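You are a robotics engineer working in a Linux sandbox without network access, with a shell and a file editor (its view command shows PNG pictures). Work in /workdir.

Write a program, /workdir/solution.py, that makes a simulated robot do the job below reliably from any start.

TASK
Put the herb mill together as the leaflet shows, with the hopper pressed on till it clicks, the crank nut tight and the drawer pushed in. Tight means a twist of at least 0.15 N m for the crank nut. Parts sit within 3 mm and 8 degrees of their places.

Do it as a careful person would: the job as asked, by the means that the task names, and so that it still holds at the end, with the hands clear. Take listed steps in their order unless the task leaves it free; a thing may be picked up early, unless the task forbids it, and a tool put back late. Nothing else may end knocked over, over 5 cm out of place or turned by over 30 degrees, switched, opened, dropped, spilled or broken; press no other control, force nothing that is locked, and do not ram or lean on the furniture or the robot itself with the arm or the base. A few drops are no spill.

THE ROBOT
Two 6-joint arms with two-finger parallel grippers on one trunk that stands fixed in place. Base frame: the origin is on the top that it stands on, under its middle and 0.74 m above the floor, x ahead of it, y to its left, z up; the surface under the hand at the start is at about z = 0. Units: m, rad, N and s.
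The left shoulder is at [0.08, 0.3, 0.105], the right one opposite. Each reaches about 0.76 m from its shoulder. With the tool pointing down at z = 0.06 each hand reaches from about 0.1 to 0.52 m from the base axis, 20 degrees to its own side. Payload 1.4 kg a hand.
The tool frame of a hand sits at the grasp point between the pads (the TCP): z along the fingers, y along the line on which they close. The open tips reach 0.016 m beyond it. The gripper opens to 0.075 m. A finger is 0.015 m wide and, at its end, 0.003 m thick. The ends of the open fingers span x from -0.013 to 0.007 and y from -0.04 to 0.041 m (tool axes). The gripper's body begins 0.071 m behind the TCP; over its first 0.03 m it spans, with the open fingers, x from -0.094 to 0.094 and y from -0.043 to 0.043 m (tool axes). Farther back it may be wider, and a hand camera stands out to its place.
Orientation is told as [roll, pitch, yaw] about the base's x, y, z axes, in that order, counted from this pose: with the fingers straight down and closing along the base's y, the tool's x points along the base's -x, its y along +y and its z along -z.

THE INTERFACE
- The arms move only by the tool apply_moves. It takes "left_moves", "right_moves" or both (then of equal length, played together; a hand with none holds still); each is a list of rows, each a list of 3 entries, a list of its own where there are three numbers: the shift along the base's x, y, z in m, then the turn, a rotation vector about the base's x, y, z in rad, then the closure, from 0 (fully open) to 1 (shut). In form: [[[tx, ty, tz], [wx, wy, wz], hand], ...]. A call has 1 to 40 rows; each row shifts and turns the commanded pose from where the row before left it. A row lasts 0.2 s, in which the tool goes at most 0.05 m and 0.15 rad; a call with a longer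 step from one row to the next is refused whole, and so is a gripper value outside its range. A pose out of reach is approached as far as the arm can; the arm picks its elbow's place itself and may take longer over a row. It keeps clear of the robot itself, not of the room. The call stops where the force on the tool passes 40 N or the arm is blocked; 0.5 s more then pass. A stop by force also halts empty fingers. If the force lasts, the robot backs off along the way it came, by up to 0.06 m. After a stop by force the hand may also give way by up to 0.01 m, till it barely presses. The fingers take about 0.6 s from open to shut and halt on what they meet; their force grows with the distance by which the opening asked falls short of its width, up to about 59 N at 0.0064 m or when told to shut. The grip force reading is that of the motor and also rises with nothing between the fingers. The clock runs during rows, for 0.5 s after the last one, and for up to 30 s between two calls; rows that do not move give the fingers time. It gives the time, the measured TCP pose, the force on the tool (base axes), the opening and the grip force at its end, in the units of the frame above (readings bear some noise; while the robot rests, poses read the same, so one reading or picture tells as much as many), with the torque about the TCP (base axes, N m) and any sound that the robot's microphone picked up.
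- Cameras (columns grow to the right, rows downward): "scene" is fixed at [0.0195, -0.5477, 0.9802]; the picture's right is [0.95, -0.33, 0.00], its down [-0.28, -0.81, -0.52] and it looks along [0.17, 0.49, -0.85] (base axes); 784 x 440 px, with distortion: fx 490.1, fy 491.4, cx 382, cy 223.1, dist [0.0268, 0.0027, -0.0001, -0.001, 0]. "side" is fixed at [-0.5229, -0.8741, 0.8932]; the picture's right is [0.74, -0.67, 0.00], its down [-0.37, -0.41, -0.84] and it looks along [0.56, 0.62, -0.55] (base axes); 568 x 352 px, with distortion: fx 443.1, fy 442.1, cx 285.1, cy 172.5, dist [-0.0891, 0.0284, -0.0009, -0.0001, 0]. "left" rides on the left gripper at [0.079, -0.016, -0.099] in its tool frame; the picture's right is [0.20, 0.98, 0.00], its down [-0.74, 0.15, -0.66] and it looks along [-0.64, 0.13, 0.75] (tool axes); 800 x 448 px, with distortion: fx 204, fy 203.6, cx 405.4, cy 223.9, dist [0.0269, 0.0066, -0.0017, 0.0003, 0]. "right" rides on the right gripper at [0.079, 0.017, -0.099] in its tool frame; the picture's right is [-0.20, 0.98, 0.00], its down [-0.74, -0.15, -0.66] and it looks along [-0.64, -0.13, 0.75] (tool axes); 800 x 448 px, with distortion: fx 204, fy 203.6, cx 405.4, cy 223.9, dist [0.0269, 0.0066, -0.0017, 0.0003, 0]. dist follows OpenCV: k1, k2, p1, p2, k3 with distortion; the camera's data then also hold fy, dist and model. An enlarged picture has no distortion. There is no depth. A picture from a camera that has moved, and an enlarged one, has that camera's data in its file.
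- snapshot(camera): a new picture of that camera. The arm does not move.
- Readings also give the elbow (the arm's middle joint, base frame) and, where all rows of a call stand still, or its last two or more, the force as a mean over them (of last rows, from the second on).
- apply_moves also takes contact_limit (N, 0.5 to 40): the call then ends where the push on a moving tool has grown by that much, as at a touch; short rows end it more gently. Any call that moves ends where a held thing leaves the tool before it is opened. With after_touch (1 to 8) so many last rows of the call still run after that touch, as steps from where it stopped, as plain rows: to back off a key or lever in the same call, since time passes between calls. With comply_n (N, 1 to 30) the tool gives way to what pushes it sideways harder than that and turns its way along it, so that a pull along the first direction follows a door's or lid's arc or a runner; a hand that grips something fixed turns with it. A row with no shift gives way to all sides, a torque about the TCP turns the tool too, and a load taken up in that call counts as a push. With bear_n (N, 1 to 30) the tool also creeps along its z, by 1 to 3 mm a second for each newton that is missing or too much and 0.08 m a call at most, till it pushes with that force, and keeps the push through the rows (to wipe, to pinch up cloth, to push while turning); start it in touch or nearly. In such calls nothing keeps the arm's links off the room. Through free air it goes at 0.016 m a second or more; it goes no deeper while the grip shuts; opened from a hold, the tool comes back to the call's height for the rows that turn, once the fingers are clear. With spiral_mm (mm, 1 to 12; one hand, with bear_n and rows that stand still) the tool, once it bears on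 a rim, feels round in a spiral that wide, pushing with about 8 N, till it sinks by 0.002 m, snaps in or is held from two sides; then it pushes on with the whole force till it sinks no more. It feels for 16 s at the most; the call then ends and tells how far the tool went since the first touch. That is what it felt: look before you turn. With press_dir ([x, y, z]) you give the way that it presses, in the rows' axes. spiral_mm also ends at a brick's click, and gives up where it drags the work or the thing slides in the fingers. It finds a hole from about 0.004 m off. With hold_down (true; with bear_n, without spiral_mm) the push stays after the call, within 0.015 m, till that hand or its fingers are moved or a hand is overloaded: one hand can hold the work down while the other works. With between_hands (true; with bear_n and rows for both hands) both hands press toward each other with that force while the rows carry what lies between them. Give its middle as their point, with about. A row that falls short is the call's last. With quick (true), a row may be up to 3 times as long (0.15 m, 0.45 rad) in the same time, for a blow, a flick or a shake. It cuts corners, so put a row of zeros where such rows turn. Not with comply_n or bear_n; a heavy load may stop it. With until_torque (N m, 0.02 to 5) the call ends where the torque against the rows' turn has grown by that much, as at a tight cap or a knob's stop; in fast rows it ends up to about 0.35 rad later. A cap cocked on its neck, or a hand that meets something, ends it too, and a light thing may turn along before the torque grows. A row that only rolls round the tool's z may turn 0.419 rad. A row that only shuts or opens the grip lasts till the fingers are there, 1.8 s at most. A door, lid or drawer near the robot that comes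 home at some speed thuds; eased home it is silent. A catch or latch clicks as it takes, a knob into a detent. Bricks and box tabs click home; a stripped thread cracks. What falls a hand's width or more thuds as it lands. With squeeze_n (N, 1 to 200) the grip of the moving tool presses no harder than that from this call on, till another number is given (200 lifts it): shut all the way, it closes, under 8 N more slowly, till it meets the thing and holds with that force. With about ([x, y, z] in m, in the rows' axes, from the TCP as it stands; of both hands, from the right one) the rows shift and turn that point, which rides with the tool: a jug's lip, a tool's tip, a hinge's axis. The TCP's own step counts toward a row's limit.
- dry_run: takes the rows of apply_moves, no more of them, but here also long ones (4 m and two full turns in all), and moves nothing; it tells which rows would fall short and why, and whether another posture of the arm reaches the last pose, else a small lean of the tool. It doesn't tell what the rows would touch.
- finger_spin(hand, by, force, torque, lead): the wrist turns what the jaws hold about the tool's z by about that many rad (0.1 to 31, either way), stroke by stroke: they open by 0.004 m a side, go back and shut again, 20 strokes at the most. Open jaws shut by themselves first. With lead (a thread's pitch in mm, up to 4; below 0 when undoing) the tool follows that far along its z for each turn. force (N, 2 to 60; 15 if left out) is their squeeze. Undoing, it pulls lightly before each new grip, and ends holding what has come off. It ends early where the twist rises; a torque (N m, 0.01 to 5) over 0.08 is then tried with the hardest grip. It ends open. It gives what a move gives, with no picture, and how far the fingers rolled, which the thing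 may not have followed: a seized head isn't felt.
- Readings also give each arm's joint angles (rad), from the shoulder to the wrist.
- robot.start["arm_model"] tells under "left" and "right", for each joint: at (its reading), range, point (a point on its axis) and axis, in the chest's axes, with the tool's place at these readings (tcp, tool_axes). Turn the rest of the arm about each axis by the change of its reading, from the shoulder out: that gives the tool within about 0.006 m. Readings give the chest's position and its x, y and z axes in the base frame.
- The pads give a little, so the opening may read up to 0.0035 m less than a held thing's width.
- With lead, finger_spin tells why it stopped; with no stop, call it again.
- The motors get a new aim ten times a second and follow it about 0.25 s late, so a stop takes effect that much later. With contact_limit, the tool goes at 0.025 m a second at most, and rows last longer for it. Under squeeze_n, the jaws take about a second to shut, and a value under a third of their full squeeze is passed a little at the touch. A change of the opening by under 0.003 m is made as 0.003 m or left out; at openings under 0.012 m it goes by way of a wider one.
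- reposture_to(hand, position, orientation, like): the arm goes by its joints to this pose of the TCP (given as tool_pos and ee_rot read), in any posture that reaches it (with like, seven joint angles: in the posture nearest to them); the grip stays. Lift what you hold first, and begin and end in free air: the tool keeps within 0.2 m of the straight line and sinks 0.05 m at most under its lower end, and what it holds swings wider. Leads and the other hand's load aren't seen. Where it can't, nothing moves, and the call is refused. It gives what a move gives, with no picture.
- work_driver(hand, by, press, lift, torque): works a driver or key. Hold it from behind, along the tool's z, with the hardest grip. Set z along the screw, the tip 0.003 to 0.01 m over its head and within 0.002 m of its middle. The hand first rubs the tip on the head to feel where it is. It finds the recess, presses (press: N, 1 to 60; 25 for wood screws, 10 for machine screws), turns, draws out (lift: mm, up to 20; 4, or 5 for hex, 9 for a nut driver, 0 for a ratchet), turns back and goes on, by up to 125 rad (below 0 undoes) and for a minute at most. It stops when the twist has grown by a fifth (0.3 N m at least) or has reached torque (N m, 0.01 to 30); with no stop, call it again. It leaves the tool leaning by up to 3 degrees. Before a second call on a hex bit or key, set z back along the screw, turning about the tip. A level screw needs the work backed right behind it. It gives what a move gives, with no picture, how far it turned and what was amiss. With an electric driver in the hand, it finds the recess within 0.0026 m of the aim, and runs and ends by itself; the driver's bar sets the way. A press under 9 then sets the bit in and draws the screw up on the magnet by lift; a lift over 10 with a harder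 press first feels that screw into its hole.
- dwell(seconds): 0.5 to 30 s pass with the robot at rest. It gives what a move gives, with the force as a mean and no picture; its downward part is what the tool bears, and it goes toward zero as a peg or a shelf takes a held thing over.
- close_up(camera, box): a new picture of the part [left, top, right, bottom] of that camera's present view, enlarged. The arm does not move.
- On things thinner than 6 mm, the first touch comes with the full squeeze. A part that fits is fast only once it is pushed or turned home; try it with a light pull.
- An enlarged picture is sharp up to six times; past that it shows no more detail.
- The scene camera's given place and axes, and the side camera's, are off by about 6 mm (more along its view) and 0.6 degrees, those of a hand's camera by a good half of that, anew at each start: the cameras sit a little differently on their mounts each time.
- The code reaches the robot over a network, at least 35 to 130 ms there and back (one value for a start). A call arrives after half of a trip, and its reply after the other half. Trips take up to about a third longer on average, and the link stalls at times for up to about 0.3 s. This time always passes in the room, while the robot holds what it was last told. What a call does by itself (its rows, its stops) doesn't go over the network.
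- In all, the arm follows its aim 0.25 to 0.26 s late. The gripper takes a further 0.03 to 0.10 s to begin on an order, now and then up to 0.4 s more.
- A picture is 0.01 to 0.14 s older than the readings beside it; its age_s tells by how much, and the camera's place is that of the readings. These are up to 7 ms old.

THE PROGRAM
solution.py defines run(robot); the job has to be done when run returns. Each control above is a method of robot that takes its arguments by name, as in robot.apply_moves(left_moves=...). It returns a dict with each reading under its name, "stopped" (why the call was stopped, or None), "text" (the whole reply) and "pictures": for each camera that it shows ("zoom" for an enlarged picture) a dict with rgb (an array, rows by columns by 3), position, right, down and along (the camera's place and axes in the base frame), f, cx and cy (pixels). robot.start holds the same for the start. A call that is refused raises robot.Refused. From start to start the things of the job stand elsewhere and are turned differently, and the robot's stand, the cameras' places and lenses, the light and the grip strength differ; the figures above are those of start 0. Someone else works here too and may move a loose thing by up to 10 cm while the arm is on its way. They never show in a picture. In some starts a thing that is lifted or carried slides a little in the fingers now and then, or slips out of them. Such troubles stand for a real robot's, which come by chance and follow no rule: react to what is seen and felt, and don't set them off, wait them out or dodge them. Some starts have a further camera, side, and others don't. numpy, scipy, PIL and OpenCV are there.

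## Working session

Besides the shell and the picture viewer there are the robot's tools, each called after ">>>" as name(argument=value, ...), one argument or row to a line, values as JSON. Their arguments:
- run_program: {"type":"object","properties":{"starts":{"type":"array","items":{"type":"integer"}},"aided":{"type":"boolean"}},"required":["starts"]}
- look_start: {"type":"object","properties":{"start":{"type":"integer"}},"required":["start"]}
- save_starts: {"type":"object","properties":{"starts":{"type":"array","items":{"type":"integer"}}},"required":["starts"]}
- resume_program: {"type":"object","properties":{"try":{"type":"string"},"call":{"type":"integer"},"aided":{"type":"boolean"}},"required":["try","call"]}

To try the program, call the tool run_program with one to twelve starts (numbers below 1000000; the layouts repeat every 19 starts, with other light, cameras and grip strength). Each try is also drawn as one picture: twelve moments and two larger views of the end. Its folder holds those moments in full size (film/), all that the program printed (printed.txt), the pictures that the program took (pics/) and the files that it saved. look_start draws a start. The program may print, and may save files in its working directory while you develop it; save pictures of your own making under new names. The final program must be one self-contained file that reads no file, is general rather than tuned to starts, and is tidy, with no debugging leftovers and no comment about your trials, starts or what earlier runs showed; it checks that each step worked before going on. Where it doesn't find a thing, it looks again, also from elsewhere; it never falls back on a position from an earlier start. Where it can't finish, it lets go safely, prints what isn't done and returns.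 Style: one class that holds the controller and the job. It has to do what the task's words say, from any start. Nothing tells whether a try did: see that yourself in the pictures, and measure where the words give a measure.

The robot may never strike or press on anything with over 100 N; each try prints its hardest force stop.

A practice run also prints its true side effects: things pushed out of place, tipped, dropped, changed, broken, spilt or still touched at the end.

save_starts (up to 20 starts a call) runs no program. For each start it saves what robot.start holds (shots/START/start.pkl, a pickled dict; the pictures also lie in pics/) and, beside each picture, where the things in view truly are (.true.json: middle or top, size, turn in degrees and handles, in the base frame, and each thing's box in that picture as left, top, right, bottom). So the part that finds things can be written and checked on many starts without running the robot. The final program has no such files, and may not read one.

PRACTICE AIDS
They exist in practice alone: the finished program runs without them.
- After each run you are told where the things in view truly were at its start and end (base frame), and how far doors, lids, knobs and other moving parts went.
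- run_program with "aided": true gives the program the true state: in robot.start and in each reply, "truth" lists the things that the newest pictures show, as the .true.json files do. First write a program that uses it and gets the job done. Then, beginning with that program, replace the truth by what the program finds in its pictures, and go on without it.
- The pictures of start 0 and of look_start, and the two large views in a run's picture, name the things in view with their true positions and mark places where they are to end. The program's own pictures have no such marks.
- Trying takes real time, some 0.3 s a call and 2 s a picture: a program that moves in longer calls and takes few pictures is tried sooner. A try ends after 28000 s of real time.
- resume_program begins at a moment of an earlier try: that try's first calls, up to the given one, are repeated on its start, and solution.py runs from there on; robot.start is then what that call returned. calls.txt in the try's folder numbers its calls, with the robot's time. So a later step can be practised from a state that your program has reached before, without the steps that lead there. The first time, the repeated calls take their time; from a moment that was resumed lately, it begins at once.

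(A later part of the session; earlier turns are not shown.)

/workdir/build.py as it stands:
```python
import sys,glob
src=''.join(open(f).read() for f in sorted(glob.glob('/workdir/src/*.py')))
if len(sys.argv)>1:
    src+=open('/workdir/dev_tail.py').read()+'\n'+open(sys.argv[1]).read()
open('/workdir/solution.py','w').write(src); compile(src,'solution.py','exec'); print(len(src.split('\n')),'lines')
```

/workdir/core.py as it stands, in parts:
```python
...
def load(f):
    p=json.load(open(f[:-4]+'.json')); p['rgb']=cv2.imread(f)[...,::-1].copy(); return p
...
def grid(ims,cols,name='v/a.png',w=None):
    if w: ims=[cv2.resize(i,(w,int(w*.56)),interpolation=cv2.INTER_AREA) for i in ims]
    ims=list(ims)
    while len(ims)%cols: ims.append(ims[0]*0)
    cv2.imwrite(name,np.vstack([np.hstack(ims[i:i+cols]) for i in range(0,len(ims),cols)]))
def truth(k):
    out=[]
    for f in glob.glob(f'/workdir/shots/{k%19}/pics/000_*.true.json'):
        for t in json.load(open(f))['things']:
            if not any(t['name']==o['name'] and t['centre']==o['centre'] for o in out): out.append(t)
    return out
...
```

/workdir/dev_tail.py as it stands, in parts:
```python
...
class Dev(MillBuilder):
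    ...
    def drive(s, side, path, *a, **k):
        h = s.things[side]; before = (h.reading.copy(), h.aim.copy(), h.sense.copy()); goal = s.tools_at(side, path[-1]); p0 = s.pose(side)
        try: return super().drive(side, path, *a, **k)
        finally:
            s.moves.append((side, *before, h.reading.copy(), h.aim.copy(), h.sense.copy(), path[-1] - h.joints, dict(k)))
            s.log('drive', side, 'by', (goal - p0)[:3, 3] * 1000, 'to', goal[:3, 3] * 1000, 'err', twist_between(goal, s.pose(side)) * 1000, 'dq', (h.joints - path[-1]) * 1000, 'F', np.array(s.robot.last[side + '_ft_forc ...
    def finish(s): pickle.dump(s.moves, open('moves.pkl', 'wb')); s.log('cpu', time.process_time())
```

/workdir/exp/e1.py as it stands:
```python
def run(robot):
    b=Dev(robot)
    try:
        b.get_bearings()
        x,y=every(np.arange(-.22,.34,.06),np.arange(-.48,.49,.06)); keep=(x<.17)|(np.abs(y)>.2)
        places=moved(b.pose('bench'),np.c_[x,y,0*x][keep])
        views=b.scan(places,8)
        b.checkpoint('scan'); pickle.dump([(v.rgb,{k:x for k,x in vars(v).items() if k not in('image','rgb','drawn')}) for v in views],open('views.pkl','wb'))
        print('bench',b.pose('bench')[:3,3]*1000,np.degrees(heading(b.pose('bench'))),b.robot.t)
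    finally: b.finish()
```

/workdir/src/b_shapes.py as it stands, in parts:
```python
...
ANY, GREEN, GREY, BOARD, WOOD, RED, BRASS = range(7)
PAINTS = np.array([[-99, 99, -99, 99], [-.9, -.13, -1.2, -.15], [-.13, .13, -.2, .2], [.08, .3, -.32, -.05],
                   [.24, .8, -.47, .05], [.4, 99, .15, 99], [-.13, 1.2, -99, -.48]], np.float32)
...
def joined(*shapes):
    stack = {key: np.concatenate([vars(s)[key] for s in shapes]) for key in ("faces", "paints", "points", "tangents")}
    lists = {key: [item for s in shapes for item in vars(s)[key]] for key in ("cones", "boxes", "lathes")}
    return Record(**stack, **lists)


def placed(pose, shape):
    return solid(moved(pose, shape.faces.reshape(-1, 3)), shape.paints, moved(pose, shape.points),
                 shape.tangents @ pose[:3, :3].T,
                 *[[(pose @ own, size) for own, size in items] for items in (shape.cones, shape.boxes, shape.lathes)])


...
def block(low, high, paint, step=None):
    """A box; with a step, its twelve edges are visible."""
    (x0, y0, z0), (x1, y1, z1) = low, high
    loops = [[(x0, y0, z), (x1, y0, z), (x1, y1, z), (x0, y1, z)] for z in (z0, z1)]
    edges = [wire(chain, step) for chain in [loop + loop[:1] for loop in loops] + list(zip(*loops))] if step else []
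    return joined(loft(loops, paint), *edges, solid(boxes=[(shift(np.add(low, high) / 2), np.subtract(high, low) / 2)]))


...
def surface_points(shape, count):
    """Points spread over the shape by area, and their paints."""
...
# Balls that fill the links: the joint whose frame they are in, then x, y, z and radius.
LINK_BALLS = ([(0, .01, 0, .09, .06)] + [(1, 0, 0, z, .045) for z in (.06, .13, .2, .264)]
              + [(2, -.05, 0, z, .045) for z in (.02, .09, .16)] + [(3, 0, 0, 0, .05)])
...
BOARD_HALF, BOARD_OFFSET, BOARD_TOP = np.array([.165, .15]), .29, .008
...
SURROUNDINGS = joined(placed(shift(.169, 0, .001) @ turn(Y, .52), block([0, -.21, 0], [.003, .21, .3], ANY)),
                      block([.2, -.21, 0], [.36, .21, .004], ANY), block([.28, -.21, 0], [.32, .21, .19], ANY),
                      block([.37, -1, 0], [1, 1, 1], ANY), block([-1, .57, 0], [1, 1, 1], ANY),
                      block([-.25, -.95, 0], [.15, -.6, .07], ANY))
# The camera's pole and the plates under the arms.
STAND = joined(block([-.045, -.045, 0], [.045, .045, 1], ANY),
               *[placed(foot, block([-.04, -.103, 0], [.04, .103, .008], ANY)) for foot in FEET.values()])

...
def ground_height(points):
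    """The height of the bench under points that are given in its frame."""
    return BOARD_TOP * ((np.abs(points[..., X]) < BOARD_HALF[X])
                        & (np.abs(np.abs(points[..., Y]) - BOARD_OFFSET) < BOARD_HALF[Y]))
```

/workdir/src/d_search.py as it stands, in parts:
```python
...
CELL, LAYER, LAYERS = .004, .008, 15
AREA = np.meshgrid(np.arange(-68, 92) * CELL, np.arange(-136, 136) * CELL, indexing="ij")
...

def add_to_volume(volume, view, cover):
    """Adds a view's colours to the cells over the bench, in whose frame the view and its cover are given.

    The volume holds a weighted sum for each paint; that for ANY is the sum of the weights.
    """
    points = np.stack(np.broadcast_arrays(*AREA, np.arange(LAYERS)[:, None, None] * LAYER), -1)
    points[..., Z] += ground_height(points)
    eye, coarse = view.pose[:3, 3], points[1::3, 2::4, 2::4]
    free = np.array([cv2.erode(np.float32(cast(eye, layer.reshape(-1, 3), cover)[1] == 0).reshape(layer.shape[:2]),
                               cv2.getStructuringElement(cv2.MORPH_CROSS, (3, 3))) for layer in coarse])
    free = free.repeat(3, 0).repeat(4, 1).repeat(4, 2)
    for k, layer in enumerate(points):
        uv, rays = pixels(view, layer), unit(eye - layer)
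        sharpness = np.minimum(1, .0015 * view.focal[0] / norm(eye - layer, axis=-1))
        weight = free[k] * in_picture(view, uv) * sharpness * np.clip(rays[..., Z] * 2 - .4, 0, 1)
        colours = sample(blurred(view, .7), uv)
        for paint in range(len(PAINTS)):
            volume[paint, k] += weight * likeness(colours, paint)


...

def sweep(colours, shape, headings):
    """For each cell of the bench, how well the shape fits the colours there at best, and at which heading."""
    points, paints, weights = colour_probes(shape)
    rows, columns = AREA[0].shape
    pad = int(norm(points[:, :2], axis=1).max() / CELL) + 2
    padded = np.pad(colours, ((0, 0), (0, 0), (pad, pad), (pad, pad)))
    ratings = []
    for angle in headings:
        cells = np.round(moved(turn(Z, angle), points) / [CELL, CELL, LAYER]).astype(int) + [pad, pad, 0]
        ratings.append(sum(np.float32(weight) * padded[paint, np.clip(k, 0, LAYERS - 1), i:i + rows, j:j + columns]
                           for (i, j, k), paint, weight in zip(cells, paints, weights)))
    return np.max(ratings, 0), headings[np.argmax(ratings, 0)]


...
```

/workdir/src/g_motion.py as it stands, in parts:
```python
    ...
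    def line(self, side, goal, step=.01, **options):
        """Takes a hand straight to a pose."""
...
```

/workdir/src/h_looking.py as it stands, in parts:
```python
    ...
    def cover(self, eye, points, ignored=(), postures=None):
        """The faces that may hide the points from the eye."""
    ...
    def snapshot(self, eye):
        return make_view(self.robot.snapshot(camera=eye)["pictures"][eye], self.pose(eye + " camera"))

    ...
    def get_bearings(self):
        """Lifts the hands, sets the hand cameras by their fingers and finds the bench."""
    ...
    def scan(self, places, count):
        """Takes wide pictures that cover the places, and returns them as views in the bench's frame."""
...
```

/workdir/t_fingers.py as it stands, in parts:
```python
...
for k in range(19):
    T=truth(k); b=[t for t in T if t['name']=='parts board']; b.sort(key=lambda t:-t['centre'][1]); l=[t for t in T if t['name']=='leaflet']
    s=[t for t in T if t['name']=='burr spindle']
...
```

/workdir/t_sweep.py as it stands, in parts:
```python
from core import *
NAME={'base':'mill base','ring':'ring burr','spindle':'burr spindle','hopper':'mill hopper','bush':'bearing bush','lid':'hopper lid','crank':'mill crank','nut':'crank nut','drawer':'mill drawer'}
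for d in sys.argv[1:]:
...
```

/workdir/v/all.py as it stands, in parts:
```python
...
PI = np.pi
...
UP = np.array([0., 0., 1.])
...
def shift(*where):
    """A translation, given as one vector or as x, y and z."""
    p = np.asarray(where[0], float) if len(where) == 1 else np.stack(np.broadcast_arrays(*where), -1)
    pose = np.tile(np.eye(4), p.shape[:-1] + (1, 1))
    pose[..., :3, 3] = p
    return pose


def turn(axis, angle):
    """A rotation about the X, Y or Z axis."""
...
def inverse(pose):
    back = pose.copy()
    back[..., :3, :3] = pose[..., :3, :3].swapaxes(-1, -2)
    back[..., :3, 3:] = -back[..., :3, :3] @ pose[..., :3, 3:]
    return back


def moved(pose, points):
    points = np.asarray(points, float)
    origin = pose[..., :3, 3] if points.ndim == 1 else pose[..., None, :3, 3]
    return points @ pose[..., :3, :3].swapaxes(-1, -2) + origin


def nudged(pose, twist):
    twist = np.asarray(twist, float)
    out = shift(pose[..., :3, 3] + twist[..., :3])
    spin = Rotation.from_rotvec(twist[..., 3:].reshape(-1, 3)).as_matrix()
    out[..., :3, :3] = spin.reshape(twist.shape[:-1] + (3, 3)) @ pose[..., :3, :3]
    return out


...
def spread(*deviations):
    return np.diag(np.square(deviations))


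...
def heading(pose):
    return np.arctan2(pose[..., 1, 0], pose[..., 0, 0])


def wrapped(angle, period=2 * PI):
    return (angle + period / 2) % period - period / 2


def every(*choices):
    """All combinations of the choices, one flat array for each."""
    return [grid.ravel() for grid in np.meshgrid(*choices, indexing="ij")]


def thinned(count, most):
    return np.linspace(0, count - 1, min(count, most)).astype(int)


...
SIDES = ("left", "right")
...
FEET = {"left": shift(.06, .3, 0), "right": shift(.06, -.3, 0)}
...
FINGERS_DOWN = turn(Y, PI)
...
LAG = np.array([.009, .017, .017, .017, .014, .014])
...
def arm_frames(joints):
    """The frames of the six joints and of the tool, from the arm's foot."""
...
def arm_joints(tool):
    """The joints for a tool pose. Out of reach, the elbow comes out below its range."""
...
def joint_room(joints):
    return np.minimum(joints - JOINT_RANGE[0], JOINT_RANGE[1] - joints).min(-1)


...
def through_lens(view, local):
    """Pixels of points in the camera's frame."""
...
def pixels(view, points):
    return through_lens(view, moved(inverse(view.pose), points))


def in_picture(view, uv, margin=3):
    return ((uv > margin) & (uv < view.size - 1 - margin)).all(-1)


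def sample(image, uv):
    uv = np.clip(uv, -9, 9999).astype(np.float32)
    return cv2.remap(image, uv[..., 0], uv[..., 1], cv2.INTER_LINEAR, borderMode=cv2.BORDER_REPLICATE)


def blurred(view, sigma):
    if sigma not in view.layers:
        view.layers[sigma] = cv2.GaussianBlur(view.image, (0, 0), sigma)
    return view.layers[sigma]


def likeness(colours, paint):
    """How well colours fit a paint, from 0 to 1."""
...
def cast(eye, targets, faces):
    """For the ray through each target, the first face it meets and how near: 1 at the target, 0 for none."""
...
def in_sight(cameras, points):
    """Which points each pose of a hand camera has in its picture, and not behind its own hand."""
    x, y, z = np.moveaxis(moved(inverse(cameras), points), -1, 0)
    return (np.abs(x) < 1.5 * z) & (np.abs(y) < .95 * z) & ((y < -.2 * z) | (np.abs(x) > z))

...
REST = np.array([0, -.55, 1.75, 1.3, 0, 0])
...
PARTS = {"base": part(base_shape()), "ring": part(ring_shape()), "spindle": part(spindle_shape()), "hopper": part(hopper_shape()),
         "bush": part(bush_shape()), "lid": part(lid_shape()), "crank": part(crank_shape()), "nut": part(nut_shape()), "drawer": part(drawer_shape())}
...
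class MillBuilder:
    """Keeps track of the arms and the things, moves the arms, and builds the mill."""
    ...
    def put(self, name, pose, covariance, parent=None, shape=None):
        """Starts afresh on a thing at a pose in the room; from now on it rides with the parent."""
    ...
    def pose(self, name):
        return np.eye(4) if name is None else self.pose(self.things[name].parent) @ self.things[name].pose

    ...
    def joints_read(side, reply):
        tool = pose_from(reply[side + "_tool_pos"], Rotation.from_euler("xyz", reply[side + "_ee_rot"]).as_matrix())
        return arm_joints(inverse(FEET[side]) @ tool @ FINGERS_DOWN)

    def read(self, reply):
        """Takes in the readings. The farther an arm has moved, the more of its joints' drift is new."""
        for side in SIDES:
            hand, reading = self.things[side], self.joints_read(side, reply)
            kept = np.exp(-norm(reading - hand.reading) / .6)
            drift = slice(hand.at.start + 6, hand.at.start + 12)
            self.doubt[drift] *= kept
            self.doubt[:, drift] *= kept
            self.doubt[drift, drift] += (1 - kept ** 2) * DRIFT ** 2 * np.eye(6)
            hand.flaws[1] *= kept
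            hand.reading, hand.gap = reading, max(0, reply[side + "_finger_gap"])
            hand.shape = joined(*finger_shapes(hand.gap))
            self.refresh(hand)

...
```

```bash
cd /workdir; sed -i 's/\[(0, .01, 0, .09, .06)\]/[(0, .01, 0, .1, .055)]/' src/b_shapes.py; cat > mock.py <<'E'
from core import *
NAME={'base':'mill base','ring':'ring burr','spindle':'burr spindle','hopper':'mill hopper','bush':'bearing bush','lid':'hopper lid','crank':'mill crank','nut':'crank nut','drawer':'mill drawer'}
MID={'base':(0,-.013,.035),'ring':(0,0,.012),'spindle':(0,0,.0565),'hopper':(0,0,.03),'bush':(0,0,.0094),'lid':(0,0,.0105),'crank':(.0375,0,.017),'nut':(0,0,.007),'drawer':(0,0,.0187)}
def true_bench(k):
    b=[t for t in truth(k) if t['name']=='parts board']; c=np.mean([t['centre'] for t in b],0)
    return shift(c[0],c[1],0)@turn(Z,np.radians(b[0]['yaw']+90))
def true_pose(t,n,B=None):
    R=turn(Z,np.radians(t.get('yaw',0))); tilt=np.radians(t.get('tilt',0))
    if tilt>1: R=R@turn(Y,tilt)
    elif tilt and B is not None:
        p=moved(inverse(B),t['centre']); e=np.array([p[0],abs(p[1])-.29])/BOARD_HALF
        d=np.array([np.sign(e[0]),0,0]) if abs(e[0])>abs(e[1]) else np.array([0,np.sign(e[1])*np.sign(p[1]),0])
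        R=nudged(R,np.r_[0,0,0,np.cross(UP,d)*tilt])
    return shift(t['centre'])@R@shift(-np.array(MID[n]))
class Mock:
    class Refused(Exception): pass
    def __init__(s,k):
        s.start=pickle.load(open(f'/workdir/shots/{k%19}/start.pkl','rb')); s.q={h:MillBuilder.joints_read(h,s.start) for h in SIDES}
        s.cmd={h:arm_frames(s.q[h])[-1] for h in SIDES}; s.gap={h:.075 for h in SIDES}; s.n=0; s.t=0; s.width={h:0 for h in SIDES}
    def reply(s):
        r={'stopped':None,'text':'','t':s.t}
        for h in SIDES:
            T=FEET[h]@arm_frames(s.q[h])[-1]@inverse(FINGERS_DOWN); r[h+'_tool_pos']=T[:3,3]; r[h+'_ee_rot']=Rotation.from_matrix(T[:3,:3]).as_euler('xyz'); r[h+'_finger_gap']=s.gap[h]; r[h+'_ft_force']=[0,0,0]
        return r
    def apply_moves(s,**a):
        s.n+=1
        for h in SIDES:
            for p,w,g in a.get(h+'_moves',[]):
                assert norm(p)<=.05 and norm(w)<=.15 and 0<=g<=1,(p,w,g)
                s.cmd[h]=nudged(s.cmd[h],np.r_[p,w]); c=arm_joints(s.cmd[h]); s.q[h]=np.clip(s.q[h],c-LAG,c+LAG); s.gap[h]=max(s.width[h],.075*(1-g)); s.t+=.2
                if joint_room(c)<-.02: print('   LIMIT',h,c)
        s.t+=.6; return s.reply()
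    def snapshot(s,camera): s.n+=1; return {'pictures':s.start['pictures']}
    def close_up(s,camera,box): s.n+=1; return {'pictures':{'zoom':s.start['pictures'][camera]}}
E
cat > t_scan.py <<'E'
from mock import *
class B(MillBuilder):
    def measure(s,v,e,n): return True
for k in range(19):
    b=B(Mock(k)); b.get_bearings(); b.put('bench',true_bench(k),spread(*[.001]*6))
    x,y=every(np.arange(-.22,.34,.06),np.arange(-.48,.49,.06)); keep=(x<.17)|(np.abs(y)>.2)
    t=time.time(); v=b.scan(moved(b.pose('bench'),np.c_[x,y,0*x][keep]),8); print(k,len(v),b.robot.n,'%.0f %.1f'%(b.robot.t,time.time()-t),[round(norm(b.things[h].joints-REST),2) for h in SIDES],end=' | ')
E
OMP_NUM_THREADS=1 python3 t_scan.py; python3 build.py exp/e1.py; rm -rf runs/010*
```

```text
0 9 30 36 1.5 [np.float64(0.0), np.float64(0.0)] | 1 9 30 40 1.4 [np.float64(0.0), np.float64(0.0)] | 2 9 30 37 1.4 [np.float64(0.0), np.float64(0.0)] | 3 9 30 38 1.3 [np.float64(0.0), np.float64(0.0)] | 4 9 30 40 1.4 [np.float64(0.0), np.float64(0.0)] | 5 9 30 35 1.3 [np.float64(0.0), np.float64(0.0)] | 6 9 30 37 1.3 [np.float64(0.0), np.float64(0.0)] | 7 9 30 37 1.3 [np.float64(0.0), np.float64(0.0)] | 8 9 30 40 1.4 [np.float64(0.0), np.float64(0.0)] | 9 9 28 31 1.3 [np.float64(0.0), np.float64(0.0)] | 10 9 30 38 1.4 [np.float64(0.0), np.float64(0.0)] | 11 9 30 36 1.3 [np.float64(0.0), np.float64(0.0)] | 12 9 30 40 1.4 [np.float64(0.0), np.float64(0.0)] | 13 7 24 31 1.5 [np.float64(0.0), np.float64(1.0)] | 14 9 30 40 1.4 [np.float64(0.0), np.float64(0.0)] | 15 9 30 39 1.3 [np.float64(0.0), np.float64(0.0)] | 16 9 30 35 1.4 [np.float64(0.0), np.float64(0.0)] | 17 9 30 38 1.5 [np.float64(0.0), np.float64(0.0)] | 18 9 30 41 1.4 [np.float64(0.0), np.float64(0.0)] | 1277 lines
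```

```bash
cd /workdir; python3 - <<'E'
from mock import *
for k in (13,2,7,9):
    for t in truth(k):
        if 'tub' in t['name'] or 'towel' in t['name']: print(k,t, moved(inverse(true_bench(k)),t['centre']))
E
```

```text
13 {'name': 'washing tub', 'centre': [0.296, -0.485, 0.03], 'size': [0.21, 0.29, 0.06], 'yaw': -90.0, 'tilt': 0, 'foot_top_z': [0.0, 0.06], 'box': [444, 32, 538, 121]} [-0.0076 -0.7692  0.03  ]
13 {'name': 'tea towel', 'centre': [0.279, -0.504, 0.028], 'corners': [[0.155, -0.499, 0.04], [0.22, -0.586, 0.027], [0.387, -0.448, 0.005], [0.362, -0.411, 0.014]], 'top_z': 0.075, 'own_corners': [[0.287, -0.405, 0.009], [0.387, -0.448, 0.005], [0.343, -0.504, 0.035], [0.163, -0.496, 0.005]], 'lies_open': 0.17, 'box': [462, 58, 525, 107]} [-0.0242 -0.7885  0.028 ]
2 {'name': 'washing tub', 'centre': [0.296, -0.685, 0.03], 'size': [0.21, 0.29, 0.06], 'yaw': -90.0, 'tilt': 0, 'foot_top_z': [0.0, 0.06], 'box': [430, 28, 535, 103]} [-0.0376 -0.7678  0.03  ]
2 {'name': 'tea towel', 'centre': [0.279, -0.704, 0.028], 'corners': [[0.155, -0.699, 0.04], [0.22, -0.786, 0.027], [0.387, -0.648, 0.005], [0.362, -0.611, 0.014]], 'top_z': 0.075, 'own_corners': [[0.287, -0.605, 0.009], [0.387, -0.648, 0.005], [0.343, -0.704, 0.035], [0.163, -0.696, 0.005]], 'lies_open': 0.17, 'box': [472, 40, 517, 86]} [-0.0543 -0.7871  0.028 ]
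7 {'name': 'washing tub', 'centre': [0.296, -0.785, 0.03], 'size': [0.21, 0.29, 0.06], 'yaw': -90.0, 'tilt': 0, 'foot_top_z': [0.0, 0.06], 'box': [402, 230, 494, 323]} [-0.0068 -0.7584  0.03  ]
7 {'name': 'tea towel', 'centre': [0.279, -0.804, 0.028], 'corners': [[0.155, -0.799, 0.04], [0.22, -0.886, 0.027], [0.387, -0.748, 0.005], [0.362, -0.711, 0.014]], 'top_z': 0.075, 'own_corners': [[0.287, -0.705, 0.009], [0.387, -0.748, 0.005], [0.343, -0.804, 0.035], [0.163, -0.796, 0.005]], 'lies_open': 0.17, 'box': [425, 252, 476, 311]} [-0.0228 -0.7783  0.028 ]
9 {'name': 'washing tub', 'centre': [0.296, -0.585, 0.03], 'size': [0.21, 0.29, 0.06], 'yaw': -90.0, 'tilt': 0, 'foot_top_z': [0.0, 0.06]} [-0.0441 -0.7575  0.03  ]
9 {'name': 'tea towel', 'centre': [0.279, -0.604, 0.028], 'corners': [[0.155, -0.599, 0.04], [0.22, -0.686, 0.027], [0.387, -0.548, 0.005], [0.362, -0.511, 0.014]], 'top_z': 0.075, 'own_corners': [[0.287, -0.505, 0.009], [0.387, -0.548, 0.005], [0.343, -0.604, 0.035], [0.163, -0.596, 0.005]], 'lies_open': 0.17} [-0.0604 -0.7771  0.028 ]
```

```bash
cd /workdir; sed -i 's/block(\[-.25, -.95, 0\], \[.15, -.6, .07\], ANY)/block([-.22, -.95, 0], [.15, -.64, .07], ANY)/' src/b_shapes.py; sed -i 's/for k in range(19)/for k in (13,)/' t_scan.py;  OMP_NUM_THREADS=1 python3 t_scan.py; python3 build.py exp/e1.py
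```

```text
13 7 24 31 1.5 [np.float64(0.0), np.float64(1.0)] | 1277 lines
```

>>> run_program(
  starts=[19,10,14,27,32,25],
)

```text
start 19: the program ran to its end; ended at 46 s after 30 calls; force stops 0; side effects: none; picture: runs/011_start19/film.png
truly, at the start (base frame, m): mill base middle [0.356, -0.025, 0.035], turned -60.0 degrees; ring burr middle [0.2, 0.041, 0.012], turned -126.0 degrees; burr spindle middle [0.13, 0.167, 0.056], turned 5.0 degrees; bearing bush middle [0.327, -0.212, 0.018], turned -63.0 degrees; hopper lid middle [0.378, -0.376, 0.019], turned 75.0 degrees; mill crank middle [0.145, -0.132, 0.017], turned 58.0 degrees; mill drawer middle [0.37, 0.364, 0.027], turned 150.0 degrees; mill hopper middle [0.253, 0.221, 0.038], turned -71.0 degrees; crank nut middle [0.293, -0.415, 0.015], turned -161.0 degrees; parts board middle [0.316, 0.277, 0.009], turned -90.0 degrees; parts board middle [0.318, -0.303, 0.004], turned -90.0 degrees; leaflet middle [0.578, -0.012, 0.133], turned -90.0 degrees
truly, at the end (base frame, m): mill base middle [0.356, -0.025, 0.035], turned -60.0 degrees; ring burr middle [0.2, 0.041, 0.012], turned -126.0 degrees; burr spindle middle [0.13, 0.167, 0.056], turned 5.0 degrees; bearing bush middle [0.327, -0.212, 0.018], turned -63.0 degrees; hopper lid middle [0.378, -0.376, 0.019], turned 75.0 degrees; mill crank middle [0.145, -0.132, 0.017], turned 58.0 degrees; mill drawer middle [0.37, 0.364, 0.027], turned 150.0 degrees; mill hopper middle [0.253, 0.221, 0.038], turned -71.0 degrees; crank nut middle [0.293, -0.415, 0.015], turned -161.0 degrees; parts board middle [0.318, -0.303, 0.004], turned -90.0 degrees; parts board middle [0.316, 0.277, 0.009], turned -90.0 degrees
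bench [317.4 -12.6   0. ] 0.19991235064172902 46.3

start 10: the program ran to its end; ended at 40 s after 30 calls; force stops 0; side effects: none; picture: runs/011_start10/film.png
truly, at the start (base frame, m): mill base middle [0.31, -0.113, 0.035], turned -165.0 degrees; ring burr middle [0.345, 0.063, 0.02], turned -71.0 degrees; burr spindle middle [0.616, 0.122, 0.01], turned 127.0 degrees; bearing bush middle [0.4, -0.526, 0.018], turned -90.0 degrees; hopper lid middle [0.433, -0.289, 0.019], turned 138.0 degrees; mill crank middle [0.239, -0.392, 0.025], turned 12.0 degrees; mill drawer middle [0.244, 0.265, 0.027], turned -54.0 degrees; mill hopper middle [0.525, 0.264, 0.038], turned -168.0 degrees; crank nut middle [0.325, -0.278, 0.015], turned -38.0 degrees; parts board middle [0.376, 0.162, 0.009], turned -91.0 degrees; parts board middle [0.364, -0.418, 0.004], turned -91.0 degrees; leaflet middle [0.631, -0.133, 0.133], turned -91.0 degrees
truly, at the end (base frame, m): mill base middle [0.31, -0.113, 0.035], turned -165.0 degrees; ring burr middle [0.345, 0.063, 0.02], turned -71.0 degrees; burr spindle middle [0.616, 0.122, 0.01], turned 127.0 degrees; bearing bush middle [0.4, -0.526, 0.018], turned -90.0 degrees; hopper lid middle [0.433, -0.289, 0.019], turned 138.0 degrees; mill crank middle [0.239, -0.392, 0.025], turned 12.0 degrees; mill drawer middle [0.244, 0.265, 0.027], turned -54.0 degrees; mill hopper middle [0.525, 0.264, 0.038], turned -168.0 degrees; crank nut middle [0.325, -0.278, 0.015], turned -38.0 degrees; parts board middle [0.364, -0.418, 0.004], turned -91.0 degrees; parts board middle [0.376, 0.162, 0.009], turned -91.0 degrees; leaflet middle [0.631, -0.133, 0.133], turned -91.0 degrees
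bench [ 378.1 -130.2   -0. ] -1.2699652989088697 40.4

start 14: the program ran to its end; ended at 44 s after 30 calls; force stops 0; side effects: none; picture: runs/011_start14/film.png
truly, at the start (base frame, m): mill base middle [0.355, 0.085, 0.035], turned 61.0 degrees; ring burr middle [0.386, 0.301, 0.02], turned 145.0 degrees; burr spindle middle [0.588, 0.33, 0.01], turned -52.0 degrees; bearing bush middle [0.393, -0.289, 0.018], turned -111.0 degrees; hopper lid middle [0.385, -0.379, 0.017], turned 6.0 degrees; mill crank middle [0.182, -0.271, 0.025], turned -52.0 degrees; mill drawer middle [0.196, 0.175, 0.023], turned 5.0 degrees; mill hopper middle [0.398, 0.399, 0.038], turned -174.0 degrees; crank nut middle [0.298, -0.054, 0.007], turned -107.0 degrees; parts board middle [0.346, 0.358, 0.009], turned -90.0 degrees; parts board middle [0.346, -0.222, 0.004], turned -90.0 degrees; leaflet middle [0.607, 0.068, 0.133], turned -90.0 degrees; washing tub middle [0.296, -0.685, 0.03], turned -90.0 degrees; tea towel middle [0.279, -0.704, 0.028], its own corners [[0.287, -0.605, 0.009], [0.387, -0.648, 0.005], [0.343, -0.704, 0.035], [0.163, -0.696, 0.005]], 17% lying open
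truly, at the end (base frame, m): mill base middle [0.355, 0.085, 0.035], turned 61.0 degrees; ring burr middle [0.386, 0.301, 0.02], turned 145.0 degrees; burr spindle middle [0.588, 0.33, 0.01], turned -52.0 degrees; bearing bush middle [0.393, -0.289, 0.018], turned -111.0 degrees; hopper lid middle [0.385, -0.379, 0.017], turned 6.0 degrees; mill crank middle [0.182, -0.271, 0.025], turned -52.0 degrees; mill drawer middle [0.196, 0.175, 0.023], turned 5.0 degrees; mill hopper middle [0.398, 0.399, 0.038], turned -174.0 degrees; crank nut middle [0.298, -0.054, 0.007], turned -107.0 degrees; parts board middle [0.346, 0.358, 0.009], turned -90.0 degrees; parts board middle [0.346, -0.222, 0.004], turned -90.0 degrees
bench [348.5  70.3   0. ] 0.21552305349956238 43.8

start 27: the program ran to its end; ended at 44 s after 30 calls; force stops 0; side effects: none; picture: runs/011_start27/film.png
truly, at the start (base frame, m): mill base middle [0.319, 0.085, 0.035], turned 127.0 degrees; ring burr middle [0.2, 0.302, 0.02], turned 7.0 degrees; burr spindle middle [0.469, -0.035, 0.056], turned 99.0 degrees; bearing bush middle [0.209, -0.306, 0.018], turned -117.0 degrees; hopper lid middle [0.248, -0.134, 0.019], turned -179.0 degrees; mill crank middle [0.256, -0.365, 0.025], turned 24.0 degrees; mill drawer middle [0.202, 0.458, 0.027], turned -44.0 degrees; mill hopper middle [0.418, 0.411, 0.038], turned 178.0 degrees; crank nut middle [0.364, -0.304, 0.015], turned 162.0 degrees; parts board middle [0.346, 0.358, 0.009], turned -90.0 degrees; parts board middle [0.346, -0.222, 0.004], turned -90.0 degrees; leaflet middle [0.607, 0.068, 0.133], turned -90.0 degrees; washing tub middle [0.296, -0.685, 0.03], turned -90.0 degrees; tea towel middle [0.279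, -0.704, 0.028], its own corners [[0.287, -0.605, 0.009], [0.387, -0.648, 0.005], [0.343, -0.704, 0.035], [0.163, -0.696, 0.005]], 17% lying open
truly, at the end (base frame, m): mill base middle [0.319, 0.085, 0.035], turned 127.0 degrees; ring burr middle [0.2, 0.302, 0.02], turned 7.0 degrees; burr spindle middle [0.469, -0.035, 0.056], turned 99.0 degrees; bearing bush middle [0.209, -0.306, 0.018], turned -117.0 degrees; hopper lid middle [0.248, -0.134, 0.019], turned -179.0 degrees; mill crank middle [0.256, -0.365, 0.025], turned 24.0 degrees; mill drawer middle [0.202, 0.458, 0.027], turned -44.0 degrees; mill hopper middle [0.418, 0.411, 0.038], turned 178.0 degrees; crank nut middle [0.364, -0.304, 0.015], turned 162.0 degrees; parts board middle [0.346, 0.358, 0.009], turned -90.0 degrees; parts board middle [0.346, -0.222, 0.004], turned -90.0 degrees
bench [346.8  66.6   0. ] 0.07550025273730052 43.8

start 32: the program ran to its end; ended at 40 s after 24 calls; force stops 0; side effects: none; picture: runs/011_start32/film.png
truly, at the start (base frame, m): mill base middle [0.373, 0.257, 0.035], turned -88.0 degrees; ring burr middle [0.263, 0.638, 0.02], turned 75.0 degrees; burr spindle middle [0.259, 0.378, 0.056], turned -27.0 degrees; bearing bush middle [0.169, 0.117, 0.018], turned 51.0 degrees; hopper lid middle [0.366, 0.065, 0.019], turned 9.0 degrees; mill crank middle [0.414, -0.043, 0.025], turned -138.0 degrees; mill drawer middle [0.162, 0.652, 0.027], turned -164.0 degrees; mill hopper middle [0.461, 0.594, 0.038], turned 174.0 degrees; crank nut middle [0.193, -0.083, 0.015], turned -14.0 degrees; leaflet middle [0.578, 0.281, 0.133], turned -91.0 degrees; washing tub middle [0.296, -0.485, 0.03], turned -90.0 degrees; tea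 towel middle [0.279, -0.504, 0.028], its own corners [[0.287, -0.405, 0.009], [0.387, -0.448, 0.005], [0.343, -0.504, 0.035], [0.163, -0.496, 0.005]], 17% lying open; parts board middle [0.32, 0.574, 0.009], turned -91.0 degrees; parts board middle [0.314, -0.006, 0.004], turned -91.0 degrees
truly, at the end (base frame, m): mill base middle [0.373, 0.257, 0.035], turned -88.0 degrees; ring burr middle [0.263, 0.638, 0.02], turned 75.0 degrees; burr spindle middle [0.259, 0.378, 0.056], turned -27.0 degrees; bearing bush middle [0.169, 0.117, 0.018], turned 51.0 degrees; hopper lid middle [0.366, 0.065, 0.019], turned 9.0 degrees; mill crank middle [0.414, -0.043, 0.025], turned -138.0 degrees; mill drawer middle [0.162, 0.652, 0.027], turned -164.0 degrees; mill hopper middle [0.461, 0.594, 0.038], turned 174.0 degrees; crank nut middle [0.193, -0.083, 0.015], turned -14.0 degrees; tea towel middle [0.279, -0.504, 0.028], its own corners [[0.287, -0.405, 0.009], [0.387, -0.448, 0.005], [0.343, -0.504, 0.035], [0.163, -0.496, 0.005]], 17% lying open; washing tub middle [0.296, -0.485, 0.03], turned -90.0 degrees; leaflet middle [0.578, 0.281, 0.133], turned -91.0 degrees; parts board middle [0.32, 0.574, 0.009], turned -91.0 degrees; parts board middle [0.314, -0.006, 0.004], turned -91.0 degrees
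bench [324.5 282.3   0. ] -0.42090077482855615 27.4

start 25: the program ran to its end; ended at 41 s after 30 calls; force stops 0; side effects: none; picture: runs/011_start25/film.png
truly, at the start (base frame, m): mill base middle [0.342, -0.013, 0.035], turned -114.0 degrees; ring burr middle [0.354, 0.164, 0.02], turned 64.0 degrees; burr spindle middle [0.417, 0.419, 0.064], turned 78.0 degrees; bearing bush middle [0.286, -0.3, 0.018], turned -165.0 degrees; hopper lid middle [0.42, -0.194, 0.019], turned 41.0 degrees; mill crank middle [0.407, -0.386, 0.025], turned -85.0 degrees; mill drawer middle [0.202, 0.226, 0.027], turned -20.0 degrees; mill hopper middle [0.511, 0.383, 0.036], turned -164.0 degrees; crank nut middle [0.479, -0.384, 0.015], turned -102.0 degrees; parts board middle [0.361, -0.305, 0.004], turned -87.0 degrees; parts board middle [0.336, 0.275, 0.009], turned -88.0 degrees; leaflet middle [0.61, -0.003, 0.133], turned -87.0 degrees
truly, at the end (base frame, m): mill base middle [0.342, -0.013, 0.035], turned -114.0 degrees; ring burr middle [0.354, 0.164, 0.02], turned 64.0 degrees; burr spindle middle [0.417, 0.419, 0.064], turned 78.0 degrees; bearing bush middle [0.286, -0.3, 0.018], turned -165.0 degrees; hopper lid middle [0.42, -0.194, 0.019], turned 41.0 degrees; mill crank middle [0.407, -0.386, 0.025], turned -85.0 degrees; mill drawer middle [0.202, 0.226, 0.027], turned -20.0 degrees; mill hopper middle [0.511, 0.383, 0.036], turned -164.0 degrees; crank nut middle [0.479, -0.384, 0.015], turned -102.0 degrees; parts board middle [0.336, 0.275, 0.009], turned -88.0 degrees; parts board middle [0.361, -0.305, 0.004], turned -87.0 degrees
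bench [354.3 -15.3   0. ] 2.4660249793615083 41.0
```

```bash
cd /workdir; python3 - <<'E'
s=open('src/b_shapes.py').read()
s=s.replace('''LINK_BALLS = ([(0, .01, 0, .1, .055)] + [(1, 0, 0, z, .045) for z in (.06, .13, .2, .264)]''','''LINK_BALLS = ([(1, 0, 0, z, .045) for z in (.03, .09, .15, .21, .264)]''')
s=s.replace('''# The camera's pole and the plates under the arms.
STAND = joined(block([-.045, -.045, 0], [.045, .045, 1], ANY),
               *[placed(foot, block([-.04, -.103, 0], [.04, .103, .008], ANY)) for foot in FEET.values()])''','''# The camera's pole and the arms' feet.
STAND = joined(block([-.045, -.045, 0], [.045, .045, 1], ANY),
               *[placed(foot, block([-.04, -half, 0], [.04, half, top], ANY))
                 for foot in FEET.values() for half, top in ((.103, .008), (.04, .05))])''')
open('src/b_shapes.py','w').write(s)
s=open('src/d_search.py').read()
a=s.index('def add_to_volume'); b=s.index('def sweep')
s=s[:a]+'''def colour_volume(views, cover):
    """How like each paint the cells over the bench look in the views; for ANY, how rich in edges.

    The views and the cover are given in the bench's frame. A view says nothing where it shows the cover.
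    """
    points = np.stack(np.broadcast_arrays(*AREA, np.arange(LAYERS)[:, None, None] * LAYER), -1)
    points[..., Z] += ground_height(points)
    sums, weights = np.zeros((len(PAINTS), *points.shape[:3]), np.float32), np.full(points.shape[:3], .3, np.float32)
    for view in views:
        eye, image = view.pose[:3, 3], blurred(view, .7)
        edges = norm(cv2.morphologyEx(image, cv2.MORPH_GRADIENT, np.ones((3, 3))), axis=2)
        edges = cv2.blur(np.clip(edges / 20 - .5, 0, 1), (3, 3))
        shown = np.ones(image.shape[:2], np.uint8)
        for face in moved(inverse(view.pose), np.concatenate([view.cover, cover])):
            ahead = [a + (b - a) * np.clip((.01 - a[Z]) / (b[Z] - a[Z] + 1e-9), 0, 1) if a[Z] < .01 else a
                     for a in face for b in face if b[Z] >= .01]
            if ahead:
                cv2.fillConvexPoly(shown, cv2.convexHull(through_lens(view, np.array(ahead)).astype(np.int32)), 0)
        shown = np.float32(cv2.erode(shown, np.ones((7, 7))))
        for k, layer in enumerate(points):
            uv, away = pixels(view, layer), norm(eye - layer, axis=-1)
            weight = np.float32(sample(shown, uv) * in_picture(view, uv) * np.minimum(1, .0015 * view.focal[0] / away)
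                                * np.clip(2 * (eye[Z] - layer[..., Z]) / away - .4, 0, 1))
            colours = sample(image, uv)
            sums[:, k] += weight * [likeness(colours, paint) if paint else sample(edges, uv) for paint in range(len(PAINTS))]
            weights[k] += weight
    return sums / weights


def colour_probes(shape):
    """Points on the shape with their paints and a positive weight, and points round it with a negative one."""
    points, paints = surface_points(shape, 300)
    eyes = [(0, 0, 9), (7, 0, 9), (-7, 0, 9), (0, 7, 9), (0, -7, 9)]
    seen = sum(cast(np.array(eye), points, shape.faces)[1] < 1.00005 for eye in eyes)
    keep = np.flatnonzero(seen >= 2)
    keep = keep[thinned(len(keep), 36)]
    around = np.random.default_rng(0).uniform(points.min(0) - [.02, .02, 0], points.max(0) + [.02, .02, 0], (900, 3))
    gaps = cdist(around[:, :2], points[:, :2]).min(1)
    around = around[(gaps > .009) & (gaps < .018)][:36]
    nearest = keep[cdist(around, points[keep]).argmin(1)]
    weights = np.r_[np.full(len(keep), 1 / len(keep)), np.full(len(around), -.8 / len(around))]
    return np.vstack([points[keep], around]), np.r_[paints[keep], paints[nearest]], weights


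'''+s[b:]
open('src/d_search.py','w').write(s)
E
cat > t_sweep.py <<'E'
from mock import *
def views_of(d):
    out=[]
    for rgb,o in pickle.load(open(d+'/views.pkl','rb')):
        v=Record(**o); v.rgb=rgb; v.image=np.sqrt(rgb.astype(np.float32)+4)*16; out.append(v)
    return out
ims=[]
for d in sys.argv[1:]:
    k=int(d.split('start')[-1]); V=views_of(d); B=true_bench(k); tr={t['name']:t for t in truth(k)}
    P={n:inverse(B)@true_pose(tr[NAME[n]],n,B) for n in PARTS}; cover=[SURROUNDINGS.faces]
    for group in (('base','drawer','hopper','lid'),('crank','ring','nut','bush'),('spindle',)):
        t0=time.time(); vol=colour_volume(V,np.concatenate(cover)); t1=time.time()-t0
        for n in group:
            for rest in [np.eye(4)]+[shift(0,0,.01)@turn(Y,1.693)@shift(0,0,-.0565)]*(n=='spindle'):
                lying=rest[2,2]<.9
                r,h=sweep(vol,placed(rest,PARTS[n].shape),np.arange(0,2*PI,PI/12) if lying or n in('base','crank','drawer') else np.zeros(1)); out=[]
                if n=='spindle': ims.append(r.copy()*1.5)
                want=moved(P[n],MID[n] if n=='spindle' else (0,0,0))
                for i in range(4):
                    j=np.unravel_index(r.argmax(),r.shape); xy=np.array([AREA[0][j],AREA[1][j],0]); e=norm(xy[:2]-want[:2])*1000
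                    out.append('%.2f'%r[j]+('*(%.0f|%.0f)'%(e,np.degrees(wrapped(h[j]-heading(P[n]@inverse(rest))))) if e<20 else ''))
                    r[np.hypot(AREA[0]-xy[0],AREA[1]-xy[1])<.03]=-9
                print(n[:3]+'-L'*int(lying),*out,end=' | ')
            cover.append(moved(P[n],PARTS[n].shape.faces))
    print(k,'%.1fs'%t1); ims+=[vol[ANY,8],vol[GREY,8]]
grid([cv2.resize((np.clip(i[::-1,::-1],0,1)*255).astype(np.uint8),None,fx=1.3,fy=1.3) for i in ims],4)
E
OMP_NUM_THREADS=1 python3 t_sweep.py runs/011*
```

```text
bas 0.48*(9|74) 0.40 0.35 0.35 | dra 0.56 0.54*(6|-7) 0.46 0.45 | hop 0.57*(4|167) 0.56 0.41 0.36 | lid 0.77*(4|-139) 0.41 0.38 0.37 | cra 0.71*(2|2) 0.40 0.39 0.37 | rin 0.46*(3|70) 0.33 0.32 0.32 | nut 0.78 0.74*(3|37) 0.19 0.18 | bus 0.78*(3|89) 0.65 0.35 0.32 | spi 0.37 0.27 0.27 0.27 | spi-L 0.58*(3|-128) 0.46 0.45 0.45 | 10 1.4s
bas 0.48*(5|179) 0.35 0.32 0.31 | dra 0.77*(2|-5) 0.58 0.55 0.45 | hop 0.62*(4|174) 0.52 0.37 0.37 | lid 0.61*(2|-6) 0.44 0.38 0.31 | cra 0.65*(6|7) 0.43 0.42 0.39 | rin 0.40*(5|-145) 0.31 0.31 0.29 | nut 0.80 0.75*(2|107) 0.17 0.16 | bus 0.75*(3|111) 0.64 0.36 0.34 | spi 0.31 0.26 0.25 0.23 | spi-L 0.65*(3|52) 0.52 0.50 0.47 | 14 1.4s
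bas 0.48*(7|0) 0.42 0.37 0.31 | dra 0.72*(1|-0) 0.50 0.48 0.48 | hop 0.67*(4|71) 0.56 0.36 0.33 | lid 0.80*(4|-75) 0.44 0.37 0.31 | cra 0.55*(4|2) 0.31 0.25 0.25 | rin 0.43*(2|126) 0.28 0.28 0.27 | nut 0.76 0.72*(4|161) 0.18 0.14 | bus 0.77*(2|63) 0.59 0.33 0.30 | spi 0.45*(1|-5) 0.28 0.27 0.24 | spi-L 0.43 0.43 0.40 0.39 | 19 1.4s
bas 0.47*(3|-3) 0.43 0.35 0.32 | dra 0.73*(5|8) 0.59 0.45 0.40 | hop 0.59*(2|167) 0.51 0.47 0.34 | lid 0.78*(6|-38) 0.38 0.37 0.36 | cra 0.63*(8|-2) 0.40 0.31 0.30 | rin 0.40*(8|-61) 0.35 0.32 0.27 | nut 0.73 0.68*(3|105) 0.16 0.16 | bus 0.76*(6|168) 0.60 0.32 0.32 | spi 0.42*(7|-75) 0.29 0.28 0.28 | spi-L 0.49 0.49 0.45 0.44 | 25 1.4s
bas 0.46*(20|83) 0.35*(17|113) 0.32*(20|98) 0.31 | dra 0.63*(2|-1) 0.48 0.45 0.44 | hop 0.69*(4|-178) 0.43 0.43 0.34 | lid 0.71*(6|179) 0.47 0.39 0.34 | cra 0.70*(8|6) 0.40 0.32 0.31 | rin 0.50*(3|-7) 0.33 0.29 0.28 | nut 0.70 0.69*(2|-162) 0.16 0.15 | bus 0.71*(2|117) 0.64 0.33 0.31 | spi 0.39*(1|-99) 0.35 0.26 0.25 | spi-L 0.47 0.46 0.44 0.43 | 27 1.5s
bas 0.51*(3|-3) 0.41 0.39 0.34 | dra 0.54 0.48 0.43 0.42 | hop 0.56*(10|-175) 0.50 0.42 0.35 | lid 0.65*(2|-10) 0.43 0.38 0.33 | cra 0.63*(7|2) 0.39 0.31 0.30 | rin 0.55*(4|-76) 0.36 0.35 0.32 | nut 0.73 0.62*(3|13) 0.17 0.15 | bus 0.76*(2|-52) 0.56 0.37 0.31 | spi 0.34 0.29 0.27*(5|26) 0.25 | spi-L 0.41 0.40 0.39 0.39 | 32 1.1s
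```

View /workdir/v/a.png

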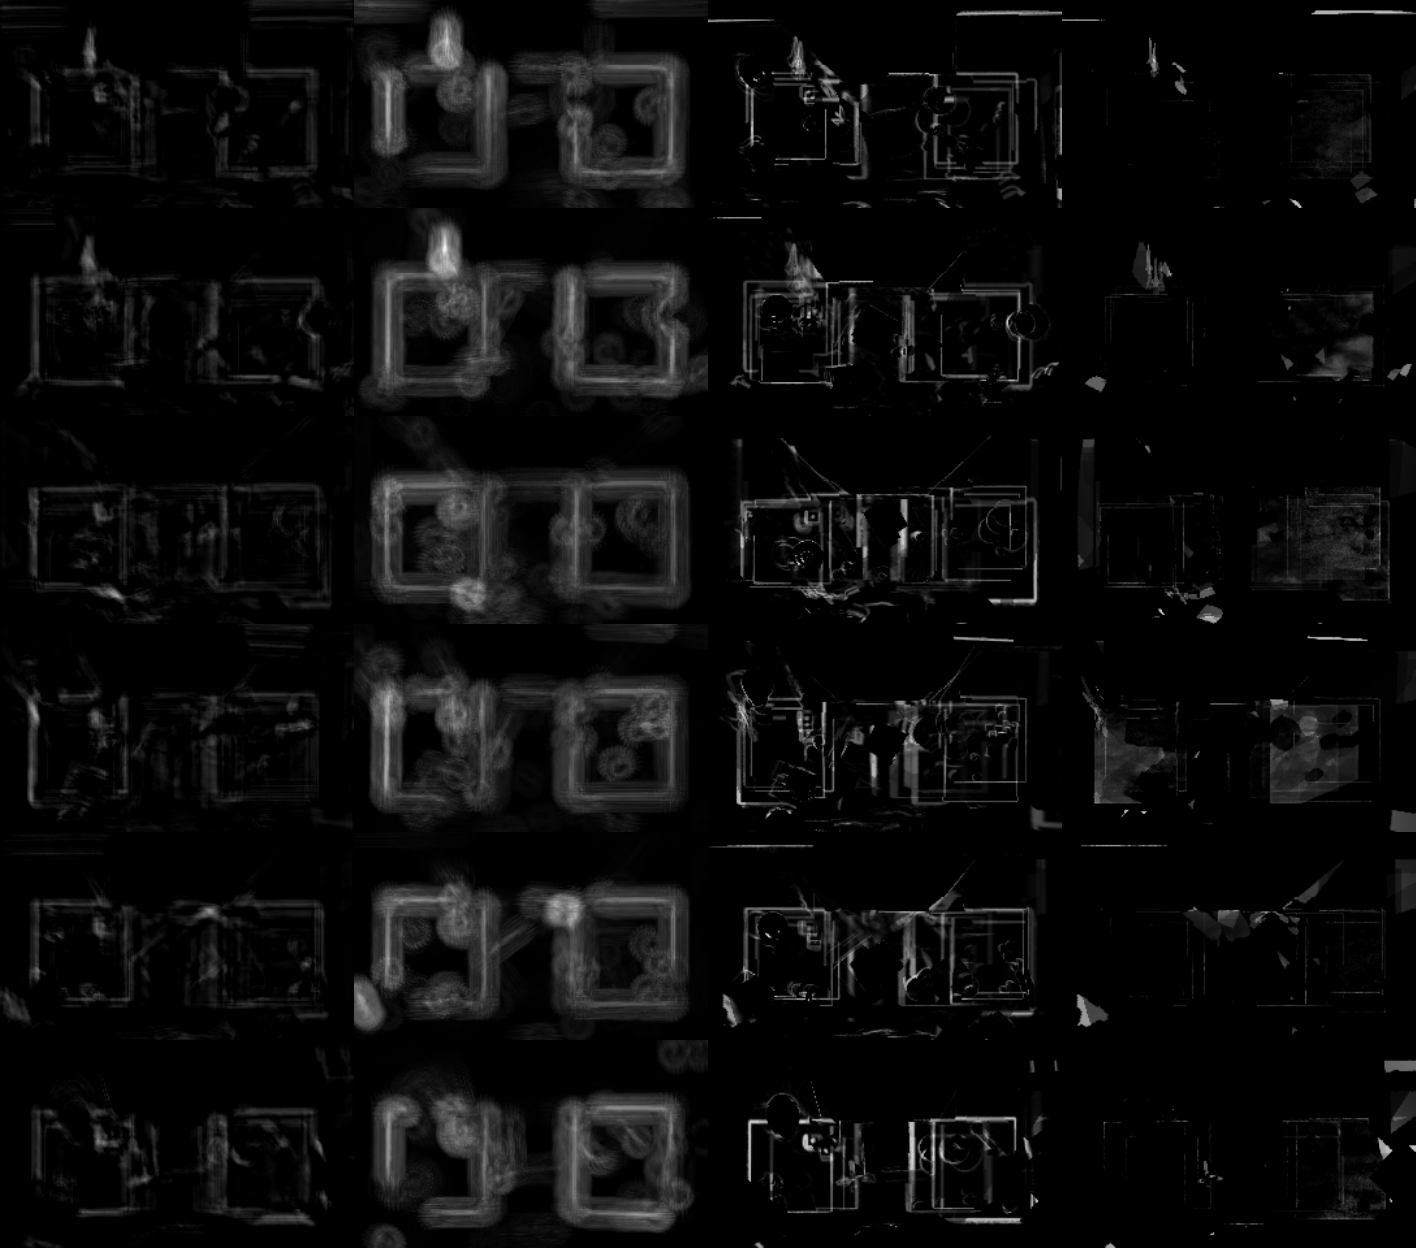

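```bash
cd /workdir; cat > t_ortho.py <<'E'
from mock import *
exec(open('t_sweep.py').read().split('ims=[]')[0])
ims=[]
for d in sorted(glob.glob('runs/011*')):
    V=views_of(d); x,y=np.meshgrid(.16-np.arange(240)*.0005,.26-np.arange(240)*.0005,indexing='ij'); P=np.stack([x,y,0*x+.018],-1)
    v=min([v for v in V if in_sight(v.pose[None],P[120,120][None]).all()],key=lambda v:norm(v.pose[:2,3]-[.1,.2])); im=sample(v.rgb,pixels(v,P))[...,::-1].copy()
    for i in range(0,240,40): cv2.line(im,(i,0),(i,239),(255,0,0),1); cv2.line(im,(0,i),(239,i),(255,0,0),1)
    ims.append(im)
grid(ims,6)
E
python3 t_ortho.py
```

```text
Traceback (most recent call last):
  File "/workdir/t_ortho.py", line 6, in <module>
    v=min([v for v in V if in_sight(v.pose[None],P[120,120][None]).all()],key=lambda v:norm(v.pose[:2,3]-[.1,.2])); im=sample(v.rgb,pixels(v,P))[...,::-1].copy()
ValueError: min() iterable argument is empty
```

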